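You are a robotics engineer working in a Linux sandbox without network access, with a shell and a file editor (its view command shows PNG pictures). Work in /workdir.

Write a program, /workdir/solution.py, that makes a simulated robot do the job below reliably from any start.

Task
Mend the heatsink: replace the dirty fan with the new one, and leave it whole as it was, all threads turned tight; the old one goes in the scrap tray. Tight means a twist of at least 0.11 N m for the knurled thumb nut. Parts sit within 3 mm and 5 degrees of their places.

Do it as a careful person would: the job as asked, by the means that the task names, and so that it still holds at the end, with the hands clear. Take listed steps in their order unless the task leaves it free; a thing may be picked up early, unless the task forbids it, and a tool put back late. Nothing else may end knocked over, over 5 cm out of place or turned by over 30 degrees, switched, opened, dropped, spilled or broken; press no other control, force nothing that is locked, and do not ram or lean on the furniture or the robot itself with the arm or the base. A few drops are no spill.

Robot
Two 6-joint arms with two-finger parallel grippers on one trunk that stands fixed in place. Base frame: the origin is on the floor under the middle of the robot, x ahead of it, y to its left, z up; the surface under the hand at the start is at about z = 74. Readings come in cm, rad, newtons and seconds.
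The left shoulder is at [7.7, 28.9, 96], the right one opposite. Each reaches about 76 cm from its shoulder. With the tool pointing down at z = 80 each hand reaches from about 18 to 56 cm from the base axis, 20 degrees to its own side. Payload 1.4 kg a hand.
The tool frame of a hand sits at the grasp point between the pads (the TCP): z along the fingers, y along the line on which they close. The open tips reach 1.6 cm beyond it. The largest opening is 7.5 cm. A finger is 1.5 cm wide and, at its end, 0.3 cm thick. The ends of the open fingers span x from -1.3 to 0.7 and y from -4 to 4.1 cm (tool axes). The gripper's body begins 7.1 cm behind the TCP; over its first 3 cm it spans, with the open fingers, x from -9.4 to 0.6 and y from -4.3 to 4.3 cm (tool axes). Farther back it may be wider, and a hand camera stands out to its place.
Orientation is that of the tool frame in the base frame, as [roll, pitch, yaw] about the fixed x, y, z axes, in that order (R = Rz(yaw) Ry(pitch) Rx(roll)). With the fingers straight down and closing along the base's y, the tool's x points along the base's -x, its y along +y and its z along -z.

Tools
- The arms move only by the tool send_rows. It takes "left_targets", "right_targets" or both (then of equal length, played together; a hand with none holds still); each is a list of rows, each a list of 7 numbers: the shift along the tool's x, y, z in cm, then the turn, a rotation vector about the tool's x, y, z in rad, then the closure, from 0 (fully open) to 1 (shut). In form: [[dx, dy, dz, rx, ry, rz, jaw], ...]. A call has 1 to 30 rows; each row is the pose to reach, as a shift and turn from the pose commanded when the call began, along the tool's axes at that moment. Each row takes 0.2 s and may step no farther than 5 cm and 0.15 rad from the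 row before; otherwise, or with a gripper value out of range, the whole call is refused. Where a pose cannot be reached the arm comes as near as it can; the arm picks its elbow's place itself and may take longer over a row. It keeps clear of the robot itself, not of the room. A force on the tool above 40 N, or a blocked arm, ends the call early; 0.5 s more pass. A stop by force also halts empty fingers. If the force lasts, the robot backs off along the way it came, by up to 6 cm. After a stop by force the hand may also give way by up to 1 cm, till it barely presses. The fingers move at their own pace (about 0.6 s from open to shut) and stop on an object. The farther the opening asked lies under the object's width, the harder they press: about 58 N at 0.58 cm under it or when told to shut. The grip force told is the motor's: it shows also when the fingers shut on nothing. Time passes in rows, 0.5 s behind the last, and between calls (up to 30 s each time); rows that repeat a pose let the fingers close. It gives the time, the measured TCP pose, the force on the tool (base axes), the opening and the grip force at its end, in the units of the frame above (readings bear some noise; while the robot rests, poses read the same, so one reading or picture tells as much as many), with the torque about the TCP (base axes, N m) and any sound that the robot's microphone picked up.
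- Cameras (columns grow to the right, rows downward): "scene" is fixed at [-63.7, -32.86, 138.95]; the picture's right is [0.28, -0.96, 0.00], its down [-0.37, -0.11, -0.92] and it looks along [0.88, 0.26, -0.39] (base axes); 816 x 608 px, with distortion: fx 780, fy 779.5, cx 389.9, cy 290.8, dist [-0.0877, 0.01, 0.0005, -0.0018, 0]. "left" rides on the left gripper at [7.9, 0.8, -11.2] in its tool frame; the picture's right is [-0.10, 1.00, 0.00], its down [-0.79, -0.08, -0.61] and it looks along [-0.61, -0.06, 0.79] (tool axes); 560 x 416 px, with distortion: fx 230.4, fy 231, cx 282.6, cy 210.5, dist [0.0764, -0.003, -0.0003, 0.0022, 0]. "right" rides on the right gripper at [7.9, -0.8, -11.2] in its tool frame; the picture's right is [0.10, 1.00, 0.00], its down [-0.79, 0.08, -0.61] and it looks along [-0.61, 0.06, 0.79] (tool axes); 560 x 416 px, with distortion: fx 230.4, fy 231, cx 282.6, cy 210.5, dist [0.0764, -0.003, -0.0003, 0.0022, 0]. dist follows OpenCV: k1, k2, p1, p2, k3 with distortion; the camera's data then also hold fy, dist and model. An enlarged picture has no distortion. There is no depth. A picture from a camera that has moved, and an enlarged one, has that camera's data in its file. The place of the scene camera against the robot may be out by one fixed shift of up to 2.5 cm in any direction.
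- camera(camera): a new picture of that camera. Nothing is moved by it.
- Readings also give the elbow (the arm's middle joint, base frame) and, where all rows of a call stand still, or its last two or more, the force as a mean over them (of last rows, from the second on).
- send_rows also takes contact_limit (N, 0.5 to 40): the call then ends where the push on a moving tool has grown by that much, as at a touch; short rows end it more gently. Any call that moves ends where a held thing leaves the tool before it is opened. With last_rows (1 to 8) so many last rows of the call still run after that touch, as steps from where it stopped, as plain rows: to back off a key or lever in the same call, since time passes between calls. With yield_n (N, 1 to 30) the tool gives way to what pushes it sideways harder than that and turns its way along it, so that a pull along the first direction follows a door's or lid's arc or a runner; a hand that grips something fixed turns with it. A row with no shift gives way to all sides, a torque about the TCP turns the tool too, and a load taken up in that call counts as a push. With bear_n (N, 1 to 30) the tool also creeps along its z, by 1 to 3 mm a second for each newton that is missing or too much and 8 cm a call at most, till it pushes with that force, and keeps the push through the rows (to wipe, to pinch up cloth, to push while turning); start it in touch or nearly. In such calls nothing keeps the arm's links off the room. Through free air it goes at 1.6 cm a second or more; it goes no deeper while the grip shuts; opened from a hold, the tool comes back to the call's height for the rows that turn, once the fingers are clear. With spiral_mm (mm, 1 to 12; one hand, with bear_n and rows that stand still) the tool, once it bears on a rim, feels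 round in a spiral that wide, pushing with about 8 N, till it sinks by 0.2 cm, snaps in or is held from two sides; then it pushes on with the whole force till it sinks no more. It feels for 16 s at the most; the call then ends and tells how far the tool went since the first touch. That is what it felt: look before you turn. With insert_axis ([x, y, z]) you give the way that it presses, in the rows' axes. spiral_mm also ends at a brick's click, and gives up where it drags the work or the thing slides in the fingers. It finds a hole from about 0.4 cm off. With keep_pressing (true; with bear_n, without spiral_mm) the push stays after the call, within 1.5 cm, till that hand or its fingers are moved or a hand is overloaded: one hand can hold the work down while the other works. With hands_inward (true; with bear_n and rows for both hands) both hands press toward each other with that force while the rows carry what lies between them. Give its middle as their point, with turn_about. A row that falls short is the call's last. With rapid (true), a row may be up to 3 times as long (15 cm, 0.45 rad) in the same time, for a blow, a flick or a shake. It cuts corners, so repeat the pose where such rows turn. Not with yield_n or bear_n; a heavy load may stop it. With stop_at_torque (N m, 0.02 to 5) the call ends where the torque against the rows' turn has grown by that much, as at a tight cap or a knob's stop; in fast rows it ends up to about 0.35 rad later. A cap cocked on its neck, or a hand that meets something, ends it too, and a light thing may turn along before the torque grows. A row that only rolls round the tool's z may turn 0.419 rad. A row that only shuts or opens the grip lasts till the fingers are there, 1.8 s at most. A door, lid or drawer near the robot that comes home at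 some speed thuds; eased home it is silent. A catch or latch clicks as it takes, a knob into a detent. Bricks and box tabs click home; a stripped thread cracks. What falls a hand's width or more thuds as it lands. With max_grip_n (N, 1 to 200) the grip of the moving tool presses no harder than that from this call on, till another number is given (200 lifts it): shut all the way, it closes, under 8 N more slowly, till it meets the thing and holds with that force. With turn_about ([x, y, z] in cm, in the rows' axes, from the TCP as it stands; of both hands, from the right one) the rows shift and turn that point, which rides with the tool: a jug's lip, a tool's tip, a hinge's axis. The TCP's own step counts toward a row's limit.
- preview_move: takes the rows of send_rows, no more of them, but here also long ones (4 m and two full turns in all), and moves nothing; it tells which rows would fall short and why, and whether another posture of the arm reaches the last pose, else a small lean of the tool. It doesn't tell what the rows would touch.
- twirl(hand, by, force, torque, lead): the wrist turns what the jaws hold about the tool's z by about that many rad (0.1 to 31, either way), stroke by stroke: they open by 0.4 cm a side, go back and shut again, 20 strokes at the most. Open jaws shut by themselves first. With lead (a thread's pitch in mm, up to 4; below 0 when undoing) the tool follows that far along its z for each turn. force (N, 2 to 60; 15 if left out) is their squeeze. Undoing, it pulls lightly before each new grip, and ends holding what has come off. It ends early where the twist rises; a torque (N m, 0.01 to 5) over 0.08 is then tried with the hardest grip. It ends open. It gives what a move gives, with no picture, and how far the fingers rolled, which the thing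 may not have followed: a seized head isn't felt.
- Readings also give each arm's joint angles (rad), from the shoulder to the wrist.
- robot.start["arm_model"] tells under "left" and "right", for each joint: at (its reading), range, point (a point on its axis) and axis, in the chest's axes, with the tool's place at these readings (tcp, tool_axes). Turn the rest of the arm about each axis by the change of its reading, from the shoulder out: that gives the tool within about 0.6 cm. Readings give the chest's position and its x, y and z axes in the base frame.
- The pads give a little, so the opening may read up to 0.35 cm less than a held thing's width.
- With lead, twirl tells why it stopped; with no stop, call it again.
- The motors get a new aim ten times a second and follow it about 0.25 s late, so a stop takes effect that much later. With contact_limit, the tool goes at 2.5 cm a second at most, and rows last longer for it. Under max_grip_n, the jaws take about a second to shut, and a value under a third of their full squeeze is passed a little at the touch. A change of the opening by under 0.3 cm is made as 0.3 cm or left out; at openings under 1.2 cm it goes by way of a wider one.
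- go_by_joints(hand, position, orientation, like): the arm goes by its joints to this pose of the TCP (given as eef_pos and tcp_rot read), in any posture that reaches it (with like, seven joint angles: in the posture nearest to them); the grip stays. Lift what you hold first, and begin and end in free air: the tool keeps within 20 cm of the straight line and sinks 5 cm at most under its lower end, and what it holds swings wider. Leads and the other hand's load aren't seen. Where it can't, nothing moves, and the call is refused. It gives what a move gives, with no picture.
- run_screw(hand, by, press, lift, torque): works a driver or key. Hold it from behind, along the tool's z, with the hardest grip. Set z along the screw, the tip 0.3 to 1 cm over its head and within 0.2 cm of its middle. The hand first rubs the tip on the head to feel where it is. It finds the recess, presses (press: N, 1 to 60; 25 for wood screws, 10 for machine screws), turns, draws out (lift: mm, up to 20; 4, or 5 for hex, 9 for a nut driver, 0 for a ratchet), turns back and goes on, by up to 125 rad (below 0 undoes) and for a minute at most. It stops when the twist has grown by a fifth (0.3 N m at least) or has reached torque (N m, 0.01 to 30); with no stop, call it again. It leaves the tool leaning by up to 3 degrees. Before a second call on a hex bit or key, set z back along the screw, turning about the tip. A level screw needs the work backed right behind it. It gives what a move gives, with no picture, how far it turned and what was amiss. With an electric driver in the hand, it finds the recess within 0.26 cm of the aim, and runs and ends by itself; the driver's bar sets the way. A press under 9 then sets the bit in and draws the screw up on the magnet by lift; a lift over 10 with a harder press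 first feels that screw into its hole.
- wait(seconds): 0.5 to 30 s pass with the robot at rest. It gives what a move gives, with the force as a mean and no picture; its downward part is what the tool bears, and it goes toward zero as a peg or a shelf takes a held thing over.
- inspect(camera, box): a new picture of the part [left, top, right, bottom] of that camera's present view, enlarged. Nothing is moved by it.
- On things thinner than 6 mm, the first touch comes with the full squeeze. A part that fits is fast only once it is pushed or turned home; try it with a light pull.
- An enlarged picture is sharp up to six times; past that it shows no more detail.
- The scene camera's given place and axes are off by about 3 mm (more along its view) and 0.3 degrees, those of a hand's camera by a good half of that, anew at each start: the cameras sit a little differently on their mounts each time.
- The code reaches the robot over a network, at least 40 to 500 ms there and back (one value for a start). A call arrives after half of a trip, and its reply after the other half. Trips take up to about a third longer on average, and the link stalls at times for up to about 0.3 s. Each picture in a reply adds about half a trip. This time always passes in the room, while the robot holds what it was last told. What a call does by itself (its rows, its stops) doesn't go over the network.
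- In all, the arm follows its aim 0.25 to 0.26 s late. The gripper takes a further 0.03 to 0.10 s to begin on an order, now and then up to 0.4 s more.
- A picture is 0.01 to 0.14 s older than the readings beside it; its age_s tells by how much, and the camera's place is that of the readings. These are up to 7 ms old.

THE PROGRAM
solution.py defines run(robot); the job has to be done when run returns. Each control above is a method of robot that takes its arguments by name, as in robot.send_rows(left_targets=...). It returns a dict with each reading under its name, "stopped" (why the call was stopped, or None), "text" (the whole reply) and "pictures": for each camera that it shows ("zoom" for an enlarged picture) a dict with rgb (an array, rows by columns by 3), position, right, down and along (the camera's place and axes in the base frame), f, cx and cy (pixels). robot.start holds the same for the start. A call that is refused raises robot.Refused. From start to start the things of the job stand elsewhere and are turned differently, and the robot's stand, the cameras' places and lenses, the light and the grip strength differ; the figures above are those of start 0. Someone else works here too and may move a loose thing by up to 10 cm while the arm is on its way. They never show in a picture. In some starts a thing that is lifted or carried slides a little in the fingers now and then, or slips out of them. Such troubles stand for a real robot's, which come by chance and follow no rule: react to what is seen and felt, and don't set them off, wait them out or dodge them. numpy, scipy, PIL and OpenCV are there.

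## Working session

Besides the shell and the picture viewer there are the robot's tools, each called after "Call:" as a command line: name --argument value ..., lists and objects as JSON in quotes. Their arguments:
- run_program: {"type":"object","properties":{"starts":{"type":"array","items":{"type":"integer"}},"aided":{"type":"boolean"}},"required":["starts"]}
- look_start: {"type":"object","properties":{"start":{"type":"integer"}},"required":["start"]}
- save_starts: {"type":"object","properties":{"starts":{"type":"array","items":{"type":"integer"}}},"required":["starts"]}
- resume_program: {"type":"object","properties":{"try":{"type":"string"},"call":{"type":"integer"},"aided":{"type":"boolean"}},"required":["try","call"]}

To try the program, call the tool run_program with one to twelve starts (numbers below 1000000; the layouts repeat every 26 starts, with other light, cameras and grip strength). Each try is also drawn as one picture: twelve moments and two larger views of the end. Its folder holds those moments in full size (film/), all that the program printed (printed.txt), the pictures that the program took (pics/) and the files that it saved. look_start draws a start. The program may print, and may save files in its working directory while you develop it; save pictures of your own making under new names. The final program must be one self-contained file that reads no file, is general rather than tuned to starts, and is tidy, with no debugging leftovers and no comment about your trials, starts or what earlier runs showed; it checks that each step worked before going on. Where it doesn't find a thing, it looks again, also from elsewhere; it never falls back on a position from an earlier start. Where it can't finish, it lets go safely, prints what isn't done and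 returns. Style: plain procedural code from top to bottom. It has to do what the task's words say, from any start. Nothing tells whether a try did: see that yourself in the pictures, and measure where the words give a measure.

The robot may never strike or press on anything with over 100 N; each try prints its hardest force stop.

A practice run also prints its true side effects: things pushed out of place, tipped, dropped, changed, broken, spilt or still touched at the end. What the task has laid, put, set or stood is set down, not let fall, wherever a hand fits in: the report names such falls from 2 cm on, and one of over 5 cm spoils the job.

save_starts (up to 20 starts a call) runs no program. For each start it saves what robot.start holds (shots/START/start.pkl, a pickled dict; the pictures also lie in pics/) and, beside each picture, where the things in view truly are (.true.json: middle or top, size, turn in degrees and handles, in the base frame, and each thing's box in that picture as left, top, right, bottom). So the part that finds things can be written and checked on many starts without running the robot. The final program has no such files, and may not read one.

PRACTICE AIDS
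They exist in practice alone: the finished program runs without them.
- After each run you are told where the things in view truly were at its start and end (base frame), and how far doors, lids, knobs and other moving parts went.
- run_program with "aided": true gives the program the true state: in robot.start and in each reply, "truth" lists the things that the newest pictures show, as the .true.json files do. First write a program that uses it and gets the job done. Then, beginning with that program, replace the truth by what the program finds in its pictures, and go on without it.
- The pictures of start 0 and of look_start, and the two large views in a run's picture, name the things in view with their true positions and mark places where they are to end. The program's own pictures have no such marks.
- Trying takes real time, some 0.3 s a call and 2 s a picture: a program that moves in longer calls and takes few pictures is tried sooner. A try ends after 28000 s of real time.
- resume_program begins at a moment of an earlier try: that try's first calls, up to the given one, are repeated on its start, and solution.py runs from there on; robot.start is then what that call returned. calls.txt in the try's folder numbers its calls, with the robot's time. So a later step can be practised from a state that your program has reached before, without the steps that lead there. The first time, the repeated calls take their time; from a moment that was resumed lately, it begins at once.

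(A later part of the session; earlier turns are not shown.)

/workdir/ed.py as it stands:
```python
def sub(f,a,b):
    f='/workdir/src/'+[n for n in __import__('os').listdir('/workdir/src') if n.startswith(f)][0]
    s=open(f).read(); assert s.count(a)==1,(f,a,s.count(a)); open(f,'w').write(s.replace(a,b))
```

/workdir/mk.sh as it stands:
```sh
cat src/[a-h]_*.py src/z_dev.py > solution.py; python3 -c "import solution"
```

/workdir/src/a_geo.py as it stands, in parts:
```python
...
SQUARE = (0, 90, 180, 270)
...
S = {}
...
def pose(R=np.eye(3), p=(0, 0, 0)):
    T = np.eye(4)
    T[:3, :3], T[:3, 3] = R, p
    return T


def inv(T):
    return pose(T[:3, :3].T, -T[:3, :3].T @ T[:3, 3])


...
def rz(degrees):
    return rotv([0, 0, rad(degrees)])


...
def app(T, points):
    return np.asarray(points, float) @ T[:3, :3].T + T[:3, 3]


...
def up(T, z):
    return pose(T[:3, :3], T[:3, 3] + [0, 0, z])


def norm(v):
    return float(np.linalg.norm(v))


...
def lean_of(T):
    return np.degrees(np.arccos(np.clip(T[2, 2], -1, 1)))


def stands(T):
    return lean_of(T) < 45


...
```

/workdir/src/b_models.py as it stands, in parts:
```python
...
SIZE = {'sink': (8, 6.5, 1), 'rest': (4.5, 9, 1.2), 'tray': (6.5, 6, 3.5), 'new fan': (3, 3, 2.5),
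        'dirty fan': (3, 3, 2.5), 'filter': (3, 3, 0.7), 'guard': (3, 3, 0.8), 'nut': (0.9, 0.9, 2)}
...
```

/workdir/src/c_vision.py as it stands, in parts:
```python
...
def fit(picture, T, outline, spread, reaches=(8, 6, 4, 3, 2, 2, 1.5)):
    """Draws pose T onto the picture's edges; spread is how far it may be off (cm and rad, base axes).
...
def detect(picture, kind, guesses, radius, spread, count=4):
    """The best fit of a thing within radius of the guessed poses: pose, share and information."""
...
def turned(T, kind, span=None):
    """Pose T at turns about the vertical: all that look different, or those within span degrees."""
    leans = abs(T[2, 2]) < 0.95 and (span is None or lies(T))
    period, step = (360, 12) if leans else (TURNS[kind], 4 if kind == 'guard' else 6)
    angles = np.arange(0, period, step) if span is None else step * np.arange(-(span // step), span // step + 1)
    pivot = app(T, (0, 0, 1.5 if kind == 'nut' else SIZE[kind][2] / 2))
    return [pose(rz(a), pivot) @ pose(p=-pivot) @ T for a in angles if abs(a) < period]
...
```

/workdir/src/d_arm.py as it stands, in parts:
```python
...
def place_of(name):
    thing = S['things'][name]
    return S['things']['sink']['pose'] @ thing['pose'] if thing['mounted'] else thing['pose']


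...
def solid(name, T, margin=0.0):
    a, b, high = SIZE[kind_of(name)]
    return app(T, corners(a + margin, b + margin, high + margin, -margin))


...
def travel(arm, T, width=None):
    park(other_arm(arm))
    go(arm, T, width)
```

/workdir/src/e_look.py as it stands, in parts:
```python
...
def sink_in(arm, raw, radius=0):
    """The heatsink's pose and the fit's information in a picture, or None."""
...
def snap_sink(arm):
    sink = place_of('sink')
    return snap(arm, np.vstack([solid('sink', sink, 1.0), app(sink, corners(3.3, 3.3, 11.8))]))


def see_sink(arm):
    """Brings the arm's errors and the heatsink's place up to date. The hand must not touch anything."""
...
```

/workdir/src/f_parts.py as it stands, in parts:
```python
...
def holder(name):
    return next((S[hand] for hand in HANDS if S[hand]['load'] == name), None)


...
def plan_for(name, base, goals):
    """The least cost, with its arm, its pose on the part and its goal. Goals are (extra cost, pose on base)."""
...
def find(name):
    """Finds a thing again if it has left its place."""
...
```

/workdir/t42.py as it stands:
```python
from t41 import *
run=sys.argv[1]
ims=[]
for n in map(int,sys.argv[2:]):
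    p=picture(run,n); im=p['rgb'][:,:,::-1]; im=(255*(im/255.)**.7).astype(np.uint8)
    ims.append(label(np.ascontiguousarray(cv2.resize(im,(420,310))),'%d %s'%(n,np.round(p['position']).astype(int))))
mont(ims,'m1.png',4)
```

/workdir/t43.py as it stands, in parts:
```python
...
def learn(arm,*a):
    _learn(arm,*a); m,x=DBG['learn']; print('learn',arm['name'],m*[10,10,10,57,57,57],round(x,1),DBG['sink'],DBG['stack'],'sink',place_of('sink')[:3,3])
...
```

```bash
cd /workdir && cat final.py && cat old/c12/[a-h]_*.py > /tmp/c12.py; python3 - <<'E'
import ast,difflib
a=ast.unparse(ast.parse(open('/tmp/c12.py').read())).split('\n'); b=ast.unparse(ast.parse(open('/workdir/old/final1.py').read())).split('\n')
for l in difflib.unified_diff(a,b,n=0,lineterm=''):
    if not l.startswith('@@'): print(l[:230])
E
```

```text
import glob,re,ast,collections
s=''.join(open(f).read() for f in sorted(glob.glob('/workdir/src/[a-h]_*.py')))
s='\n'.join(l for l in s.split('\n') if not re.match(r'\s*(DBG|del steps\[:DBG)',l))
assert 'DBG' not in s
open('/workdir/solution.py','w').write(s)
t=ast.parse(s)
loads=collections.Counter(n.id for n in ast.walk(t) if isinstance(n,ast.Name) and isinstance(n.ctx,ast.Load))
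for n in t.body:
    names=[n.name] if isinstance(n,ast.FunctionDef) else [x.id for x in ast.walk(n) if isinstance(x,ast.Name) and isinstance(x.ctx,ast.Store)]
    for k in names:
        if not loads[k] and k not in('run','_'): print('unused global',k)
    if isinstance(n,ast.FunctionDef):
        ld={x.id for x in ast.walk(n) if isinstance(x,ast.Name) and isinstance(x.ctx,ast.Load)}
        st={x.id for x in ast.walk(n) if isinstance(x,ast.Name) and isinstance(x.ctx,ast.Store)}|{x.arg for x in ast.walk(n) if isinstance(x,ast.arg)}
        if st-ld-{'_'}: print('unused in',n.name,st-ld-{'_'})
L=s.split('\n'); print(len(L),'lines;',sum(len(l)>120 for l in L),'over 120')
--- 
+++ 
-"""Replaces the dirty fan of a heatsink. Lengths are in cm; poses are 4 x 4 matrices."""
+"""Replaces the dirty fan of a heatsink.
+
+The hand cameras find the things by fitting their outlines to the pictures. The two thumb nuts, the guard,
+the filter and the dirty fan come off; the fan goes in the scrap tray; the new fan and the other parts go
+on, and the nuts are turned tight. Every step is checked by sight or feel, and a step that fails raises
+RuntimeError and is tried again from what the cameras then show.
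+
+Lengths are in cm; poses are 4 x 4 matrices.
+"""
-S = {'shelf': SHELF_FRONT}
+S = {}
-            flanks = rod(eye, line(rz(a) @ (2.55, 2.55, 0), rz(a) @ (2.55, 2.55, high), (0, 0, 0), polarity, int(5 * high)), 0.45)
+            post = rz(a) @ (2.55, 2.55, 0)
+            flanks = rod(eye, line(post, post + (0, 0, high), (0, 0, 0), polarity, int(5 * high)), 0.45)
-def fan_outline(eye, label=1.125):
+def fan_outline(eye, label):
-    rim, mesh, bars = (circle((0, 0, 0), 2.683, 0, 48), circle((0, 0, 0.53), 2.683, -1, 48), np.vstack(cross(0.3, 2.3, 0.11, 0.53, 1, 6)))
+    rim, mesh = (circle((0, 0, 0), 2.683, 0, 48), circle((0, 0, 0.53), 2.683, -1, 48))
+    bars = np.vstack(cross(0.3, 2.3, 0.11, 0.53, 1, 6))
-    top, under, rim = (circle((0, 0, 1.945), 0.905, 0, 64), circle((0, 0, 1.0), 0.903, 0, 64), circle((0, 0, 2.04), 0.83, 0, 48))
+    top, under = (circle((0, 0, 1.945), 0.905, 0, 64), circle((0, 0, 1.0), 0.903, 0, 64))
+    rim = circle((0, 0, 2.04), 0.83, 0, 48)
-        return np.vstack([top[facing(eye, top)], under, foot, circle((0, 0, 0), 0.21, 0, 12), flanks, stem[::2]])
+        return np.vstack([top[facing(eye, top)], under, foot[::3], circle((0, 0, 0), 0.21, 0, 12), flanks, stem[::4]])
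-OUTLINE = {'sink': sink_outline, 'rest': rest_outline, 'tray': tray_outline, 'new fan': lambda eye: fan_outline(eye, 1.17), 'dirty fan': fan_outline, 'filter': filter_outline, 'guard': guard_outline, 'nut': nut_outline}
+OUTLINE = {'sink': sink_outline, 'rest': rest_outline, 'tray': tray_outline, 'new fan': lambda eye: fan_outline(eye, 1.17), 'dirty fan': lambda eye: fan_outline(eye, 1.125), 'filter': filter_outline, 'guard': guard_outline, 'nut'
-    M, size = (np.float32([[k, 0, (k - 1) / 2], [0, k, (k - 1) / 2]]), tuple((int(k * n) for n in picture['free'].shape[::-1])))
+    M = np.float32([[k, 0, (k - 1) / 2], [0, k, (k - 1) / 2]])
+    size = tuple((int(k * n) for n in picture['free'].shape[::-1]))
-    return np.any([(places[:, 2] < z) & (z < eye[2]) & (places[:, 0] + rays[:, 0] * (z - places[:, 2]) < S['shelf'] + 0.6) for z in (SHELF_UNDERSIDE, SHELF_TOP)], 0)
+    x, _, z = places.T
+    return np.any([(z < level) & (level < eye[2]) & (x + rays[:, 0] * (level - z) < S['shelf'] + 0.6) for level in (SHELF_UNDERSIDE, SHELF_TOP)], 0)
-    """The outline's points that show: base-frame places, pixels, pixel normals and kinds."""
+    """The outline's points that show: base-frame places, pixels, pixel normals, kinds, and which they are."""
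+
+def part_in_view(picture, T, kind):
+    return visible(picture, T, OUTLINE[kind])[4].mean()
-        places, uv, normals, kinds, keep = visible(picture, T, outline)
+        places, uv, normals, kinds, _ = visible(picture, T, outline)
-    DBG.update(keep=keep, q=uv + normals * offset[:, None], n=normals, J=J, inl=found & (abs(offset - J @ step) < 0.8), uv=uv)
-    DBG['scores'] = [s for s, _ in found[:count]]
-        result = fit(picture, T, outline, spread, reaches)
-        if result[1] > best[1] and visible(picture, result[0], outline)[4].mean() > 0.45 and has_tint(picture, result[0], kind):
-            best = result
+        seen, share, information = fit(picture, T, outline, spread, reaches)
+        if share > best[1] and part_in_view(picture, seen, kind) > 0.45 and has_tint(picture, seen, kind):
+            best = (seen, share, information)
-    period, step = (360, 12) if abs(T[2, 2]) < 0.95 and (span is None or lies(T)) else (TURNS[kind], 4 if kind == 'guard' else 6)
+    leans = abs(T[2, 2]) < 0.95 and (span is None or lies(T))
+    period, step = (360, 12) if leans else (TURNS[kind], 4 if kind == 'guard' else 6)
-DBG = {}
-    DBG['learn'] = (miss, surprise)
-    return np.array([(x, s * (width / 2 + thick), z) for s in (-1, 1) for x, z, thick in fingers] + [(x, y, z) for x in (-9.4, -7, -4.4, -2, 0.6) for y in (-4.6, -2.3, 0, 2.3, 4.6) for z in (-7.1, -11)] + [(x, y, z) for x in (-8,
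+    return np.array([(x, s * (width / 2 + thick), z) for s in (-1, 1) for x, z, thick in fingers] + [(x, y, z) for x in (-9.4, -7, -4.4, -2, 0.6) for y in np.linspace(-4.6, 4.6, 5) for z in (-7.1, -11)] + [(x, y, z) for x in (-8,
+def anchor(arm):
+    """Rows count from the last command, so a hand that was stopped or kept back is given that pose outright."""
+    try:
+        call('go_by_joints', hand=arm['name'], position=arm['command'][:3, 3].tolist(), orientation=Rotation.from_matrix(arm['command'][:3, :3]).as_euler('xyz').tolist(), like=np.insert(arm['joints'], 2, 0).tolist())
+        arm['adrift'] = False
+    except S['robot'].Refused:
+        arm['adrift'] = True
+
-    """Goes up, over whatever is in the way, and down to T. Rows count from the last command, so a hand
-    that was stopped or kept back is first sent to a known pose by its joints."""
+    """Goes up, over whatever is in the way, and down to T."""
-        call('go_by_joints', hand=arm['name'], position=commands[0][:3, 3].tolist(), orientation=Rotation.from_matrix(commands[0][:3, :3]).as_euler('xyz').tolist(), like=np.insert(arm['joints'], 2, 0).tolist())
-        arm['adrift'] = False
+        anchor(arm)
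-    seen, share, _ = fit(picture, tool, lambda eye: finger_outline(arm['opening']), (0.4, 0.4, 0.4, 0.006, 0.006, 0.006), (12, 9, 6, 4, 3, 2, 1.5))
+    seen, share, _ = fit(picture, tool, lambda _: finger_outline(arm['opening']), (0.4, 0.4, 0.4, 0.006, 0.006, 0.006), (12, 9, 6, 4, 3, 2, 1.5))
-    top = next((name for name in ('guard', 'filter', 'dirty fan', 'new fan') if name in S['things'] and seated(name)), None)
+    layers = ('guard', 'filter', 'dirty fan', 'new fan')
+    top = next((name for name in layers if name in S['things'] and seated(name)), None)
-        DBG['sink'], DBG['stack'] = (share, whole)
-    DBG['sight'] = (picture, seen, share)
-        seen = sight_of(arm, name, tool @ pose(rotv([0, rad(pitch), 0])) @ arm['held'], slack, 1.5 if pitch else 1.0, raw, bare=True)
+        expected = tool @ pose(rotv([0, rad(pitch), 0])) @ arm['held']
+        seen = sight_of(arm, name, expected, slack, 1.5 if pitch else 1.0, raw, bare=True)
-        loose = 2.0 if name == 'sink' else 0.6
-        guesses = [turned(pose(p=(42, 0, TABLE + z)), name) for z in ((-2, 2) if name == 'sink' else (0,))]
-        seen, share, _ = max((detect(picture, name, g, 34, loose * np.array([1, 1, 1, 0.03, 0.03, 0.2])) for g in guesses), key=lambda result: result[1])
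-        in_view = visible(picture, seen, OUTLINE[name])[4].mean()
-        if share > ENOUGH[name] + 0.1 and in_view > (0.75 if name == 'sink' else 0.6):
+        spread = (2.0 if name == 'sink' else 0.6) * np.array([1, 1, 1, 0.03, 0.03, 0.2])
+        guesses = [turned(pose(p=MAP_MIDDLE + (0, 0, z)), name) for z in ((-2, 2) if name == 'sink' else (0,))]
+        seen, share, _ = max((detect(picture, name, group, MAP_RADIUS, spread) for group in guesses), key=lambda result: result[1])
+        if share > ENOUGH[name] + 0.1 and part_in_view(picture, seen, name) > (0.75 if name == 'sink' else 0.6):
-        mounted = S['things'][name]['mounted']
-        skip, rise = (('sink',), off_studs) if mounted else ((name, ground(place_of(name)[:3, 3], ('rest', 'tray'))[0]), 3.5)
-        grasps = [(cost + 0.5 * (not S[hand]['trained']) + effort(S[hand], place_of(name) @ grasp, width, skip, rise), S[hand], grasp) for hand in HANDS for cost, grasp in grasps_on(name)]
+        part, mounted = (place_of(name), S['things'][name]['mounted'])
+        skip, rise = (('sink',), off_studs) if mounted else ((name, ground(part[:3, 3], ('rest', 'tray'))[0]), 3.5)
+        grasps = [(cost + 0.5 * (not S[hand]['trained']) + effort(S[hand], part @ grasp, width, skip, rise), S[hand], grasp) for hand in HANDS for cost, grasp in grasps_on(name)]
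-                there = effort(arm, on_base(base, goal) @ grasp, width, (name, base), off_studs if base == 'sink' else 3.0)
+                rise = off_studs if base == 'sink' else 3.0
+                there = effort(arm, on_base(base, goal) @ grasp, width, (name, base), rise)
-    DBG['plan'] = plan
-    DBG['grasp'](diff(where(arm), part @ grasp))
+        S['things'][name]['sure'] &= bool(mounted or holds(arm, name))
-        DBG['hover'] = diff(where(arm), tool(0.25))
-            DBG['peck'](part, goal)
-        DBG['label']([cv2.matchTemplate(hub_label(seen @ spin(a), 1.05), S['label'], cv2.TM_CCOEFF_NORMED).max() for a in (0, 90, 180, 270)])
-    DBG['peck'](part, goal)
-        laying = min((cost + effort(taker, T @ pinch(np.array([0, 0, 0.2]), 0, tilt), 7.5, (name,), 3) for cost, T in places))
+        low = pinch(np.array([0, 0, 0.2]), 0, tilt)
+        laying = min((cost + effort(taker, T @ low, 7.5, (name,), 3) for cost, T in places))
-    plan = (100,)
-    for giving, part in sorted(((meeting(giver, part @ inv(giver['held'])), part) for part in parts), key=lambda item: item[0]):
+    offers, plan = ([(meeting(giver, part @ inv(giver['held'])), part) for part in parts], (100,))
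+    for giving, part in sorted(offers, key=lambda item: item[0]):
-    DBG['pass'](*plan, giver)
-        DBG['hunt'](name, close, seen, share)
-        if share > (0.7 if kind == 'dirty fan' else 0.55) and telling(seen) and (solid(name, seen)[:, 2].mean() > spot[2] - 1) and (visible(close, seen, OUTLINE[kind])[4].mean() > (0.7 if kind == 'nut' else 0.55)):
+        if share > (0.7 if kind == 'dirty fan' else 0.55) and telling(seen) and (solid(name, seen)[:, 2].mean() > spot[2] - 1) and (part_in_view(close, seen, kind) > (0.7 if kind == 'nut' else 0.55)):
-        DBG['rise'] = nearest - [0, 0, 1.5]
-    DBG['lift'](gain)
-        DBG['stroke'](rise)
-    DBG['peck'](load_on_sink(arm), goal)
-        DBG['stroke'](rise)
-                DBG['twist'](idle, twists)
-        DBG['twist'](idle, twists)
-            DBG['mishap']()
-    del steps[:DBG.get('skip', 0)]
-            DBG['step'](steps[0][0])
```

```bash
cd /workdir && mkdir -p old/c13 && cp src/*.py old/c13/ && python3 - <<'E'
from ed import sub
sub('d','''def learn(arm, seen, information):
    """Updates the errors and the heatsink's place from the pose in which the heatsink was seen.
''','''def learn(arm, seen, information, blur=(0.01, 0.0005)):
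    """Updates the errors and the heatsink's place from the pose in which it was seen, give or take blur (cm, rad).
''')
sub('d','''np.diag([0.01] * 3 + [0.0005] * 3) ** 2''','''np.diag(np.repeat(blur, 3)) ** 2''')
sub('e','''    """The heatsink's pose and the fit's information in a picture, or None."""
''','''    """The heatsink's pose and the fit's information in a picture, or None.
    If it is not where it should be, it is sought within the radius at several heights."""
''')
sub('e','''    for wide in (False, True) if radius else (False,):
        rough, share, _ = (detect(picture, 'sink', turned(sink, 'sink', 18), radius, 2 * spread) if wide
                           else fit(picture, sink, sink_outline, spread))
''','''    for height in (None, 0, 1.5, -1.5, 3, -3) if radius else (None,):
        rough, share, _ = (fit(picture, sink, sink_outline, spread) if height is None
                           else detect(picture, 'sink', turned(up(sink, height), 'sink', 18), radius, 2 * spread))
''')
sub('e','''        return
    for turn, distance, tilt in ((0, 14, 0), (-65, 12, 0), (65, 12, 0), (0, 12, 24)):
''','''        return
    sights = 0
    for turn, distance, tilt in ((0, 14, 0), (-65, 12, 0), (65, 12, 0), (0, 12, 24)):
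''')
sub('e','''            travel(arm, view, 7.5)
            see_sink(arm)
    arm['trained'] = True
''','''            travel(arm, view, 7.5)
            sight = sink_in(arm, snap_sink(arm), 6)
            if sight:
                learn(arm, *sight)
            sights += 1 if sight else -1
    if sights < 0:
        S['things']['sink']['sure'] = False
        raise RuntimeError('the heatsink is not where it was')
    arm['trained'] = True
''')
sub('e','''                    learn(arm, *sight)
                    chart_table''','''                    learn(arm, *sight, (0.1, 0.015))
                    chart_table''')
sub('f','''    goals = [(0, pose(rz(a), place)) for a in SQUARE]
    find(name)
    if stands(place_of(name)) and plan_for(name, 'rest', goals)[0] < 100:
''','''    goals = [(0, pose(rz(a), place)) for a in SQUARE]
    find('sink')
    find(name)
    offset = app(inv(place_of('rest')), place_of(name)[:3, 3]) - place
    if not holder(name) and norm(offset) < 2 and lean_of(place_of(name)) < 10:
        return
    if stands(place_of(name)) and plan_for(name, 'rest', goals)[0] < 100:
''')
sub('f','''    """Lays a fan in the scrap tray, flat if it can be done."""
''','''    """Lays a fan in the scrap tray, flat if it can be done, unless it lies there by now."""
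    for thing in ('sink', name, 'tray'):
        find(thing)
    box = app(inv(place_of('tray')), solid(name, place_of(name)))
    if not holder(name) and (abs(box[:, :2]) < np.add(SIZE['tray'][:2], 0.5)).all() and box[:, 2].min() < 1.6:
        return
''')
E
sh mk.sh; python3 t44.py
```

```text
asked [169.53  -0.27] [382.78 216.  ] got 139.24823151125403 11.678135048231525 398.54083601286175 203.3694533762058
start361 320 0.5 .................... 0.16
start361 320 1 .................... 0.28
start361 320 1.5 .................... 0.41
start361 320 2 .................... 0.44
asked [172.65   9.9 ] [381.16 201.66] got 153.50598290598293 21.19128205128203 398.565811965812 202.3605128205128
start358 349 0.5 .................... 0.18
start358 349 1 .................... 0.3
start358 349 1.5 .................... 0.42
start358 349 2 .................... 0.43
```

```bash
cd /workdir && python3 - <<'E'
from ed import sub
sub('e','''    sights = 0
''','''    misses = 0
''')
sub('e','''            sights += 1 if sight else -1
    if sights < 0:
''','''            else:
                misses += 1
    if misses > 1:
''')
sub('f','''    for thing in ('sink', name, 'tray'):
        find(thing)
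''','''    find('sink')
    find(name)
''')
E
python3 final.py; sh mk.sh; python3 t42.py 069_start355 $(ls runs/069_start355/pics | grep zoom.png | cut -d_ -f1 | awk '$1>265 && $1<380' | head -20)
```

```text
1841 lines; 0 over 120
```

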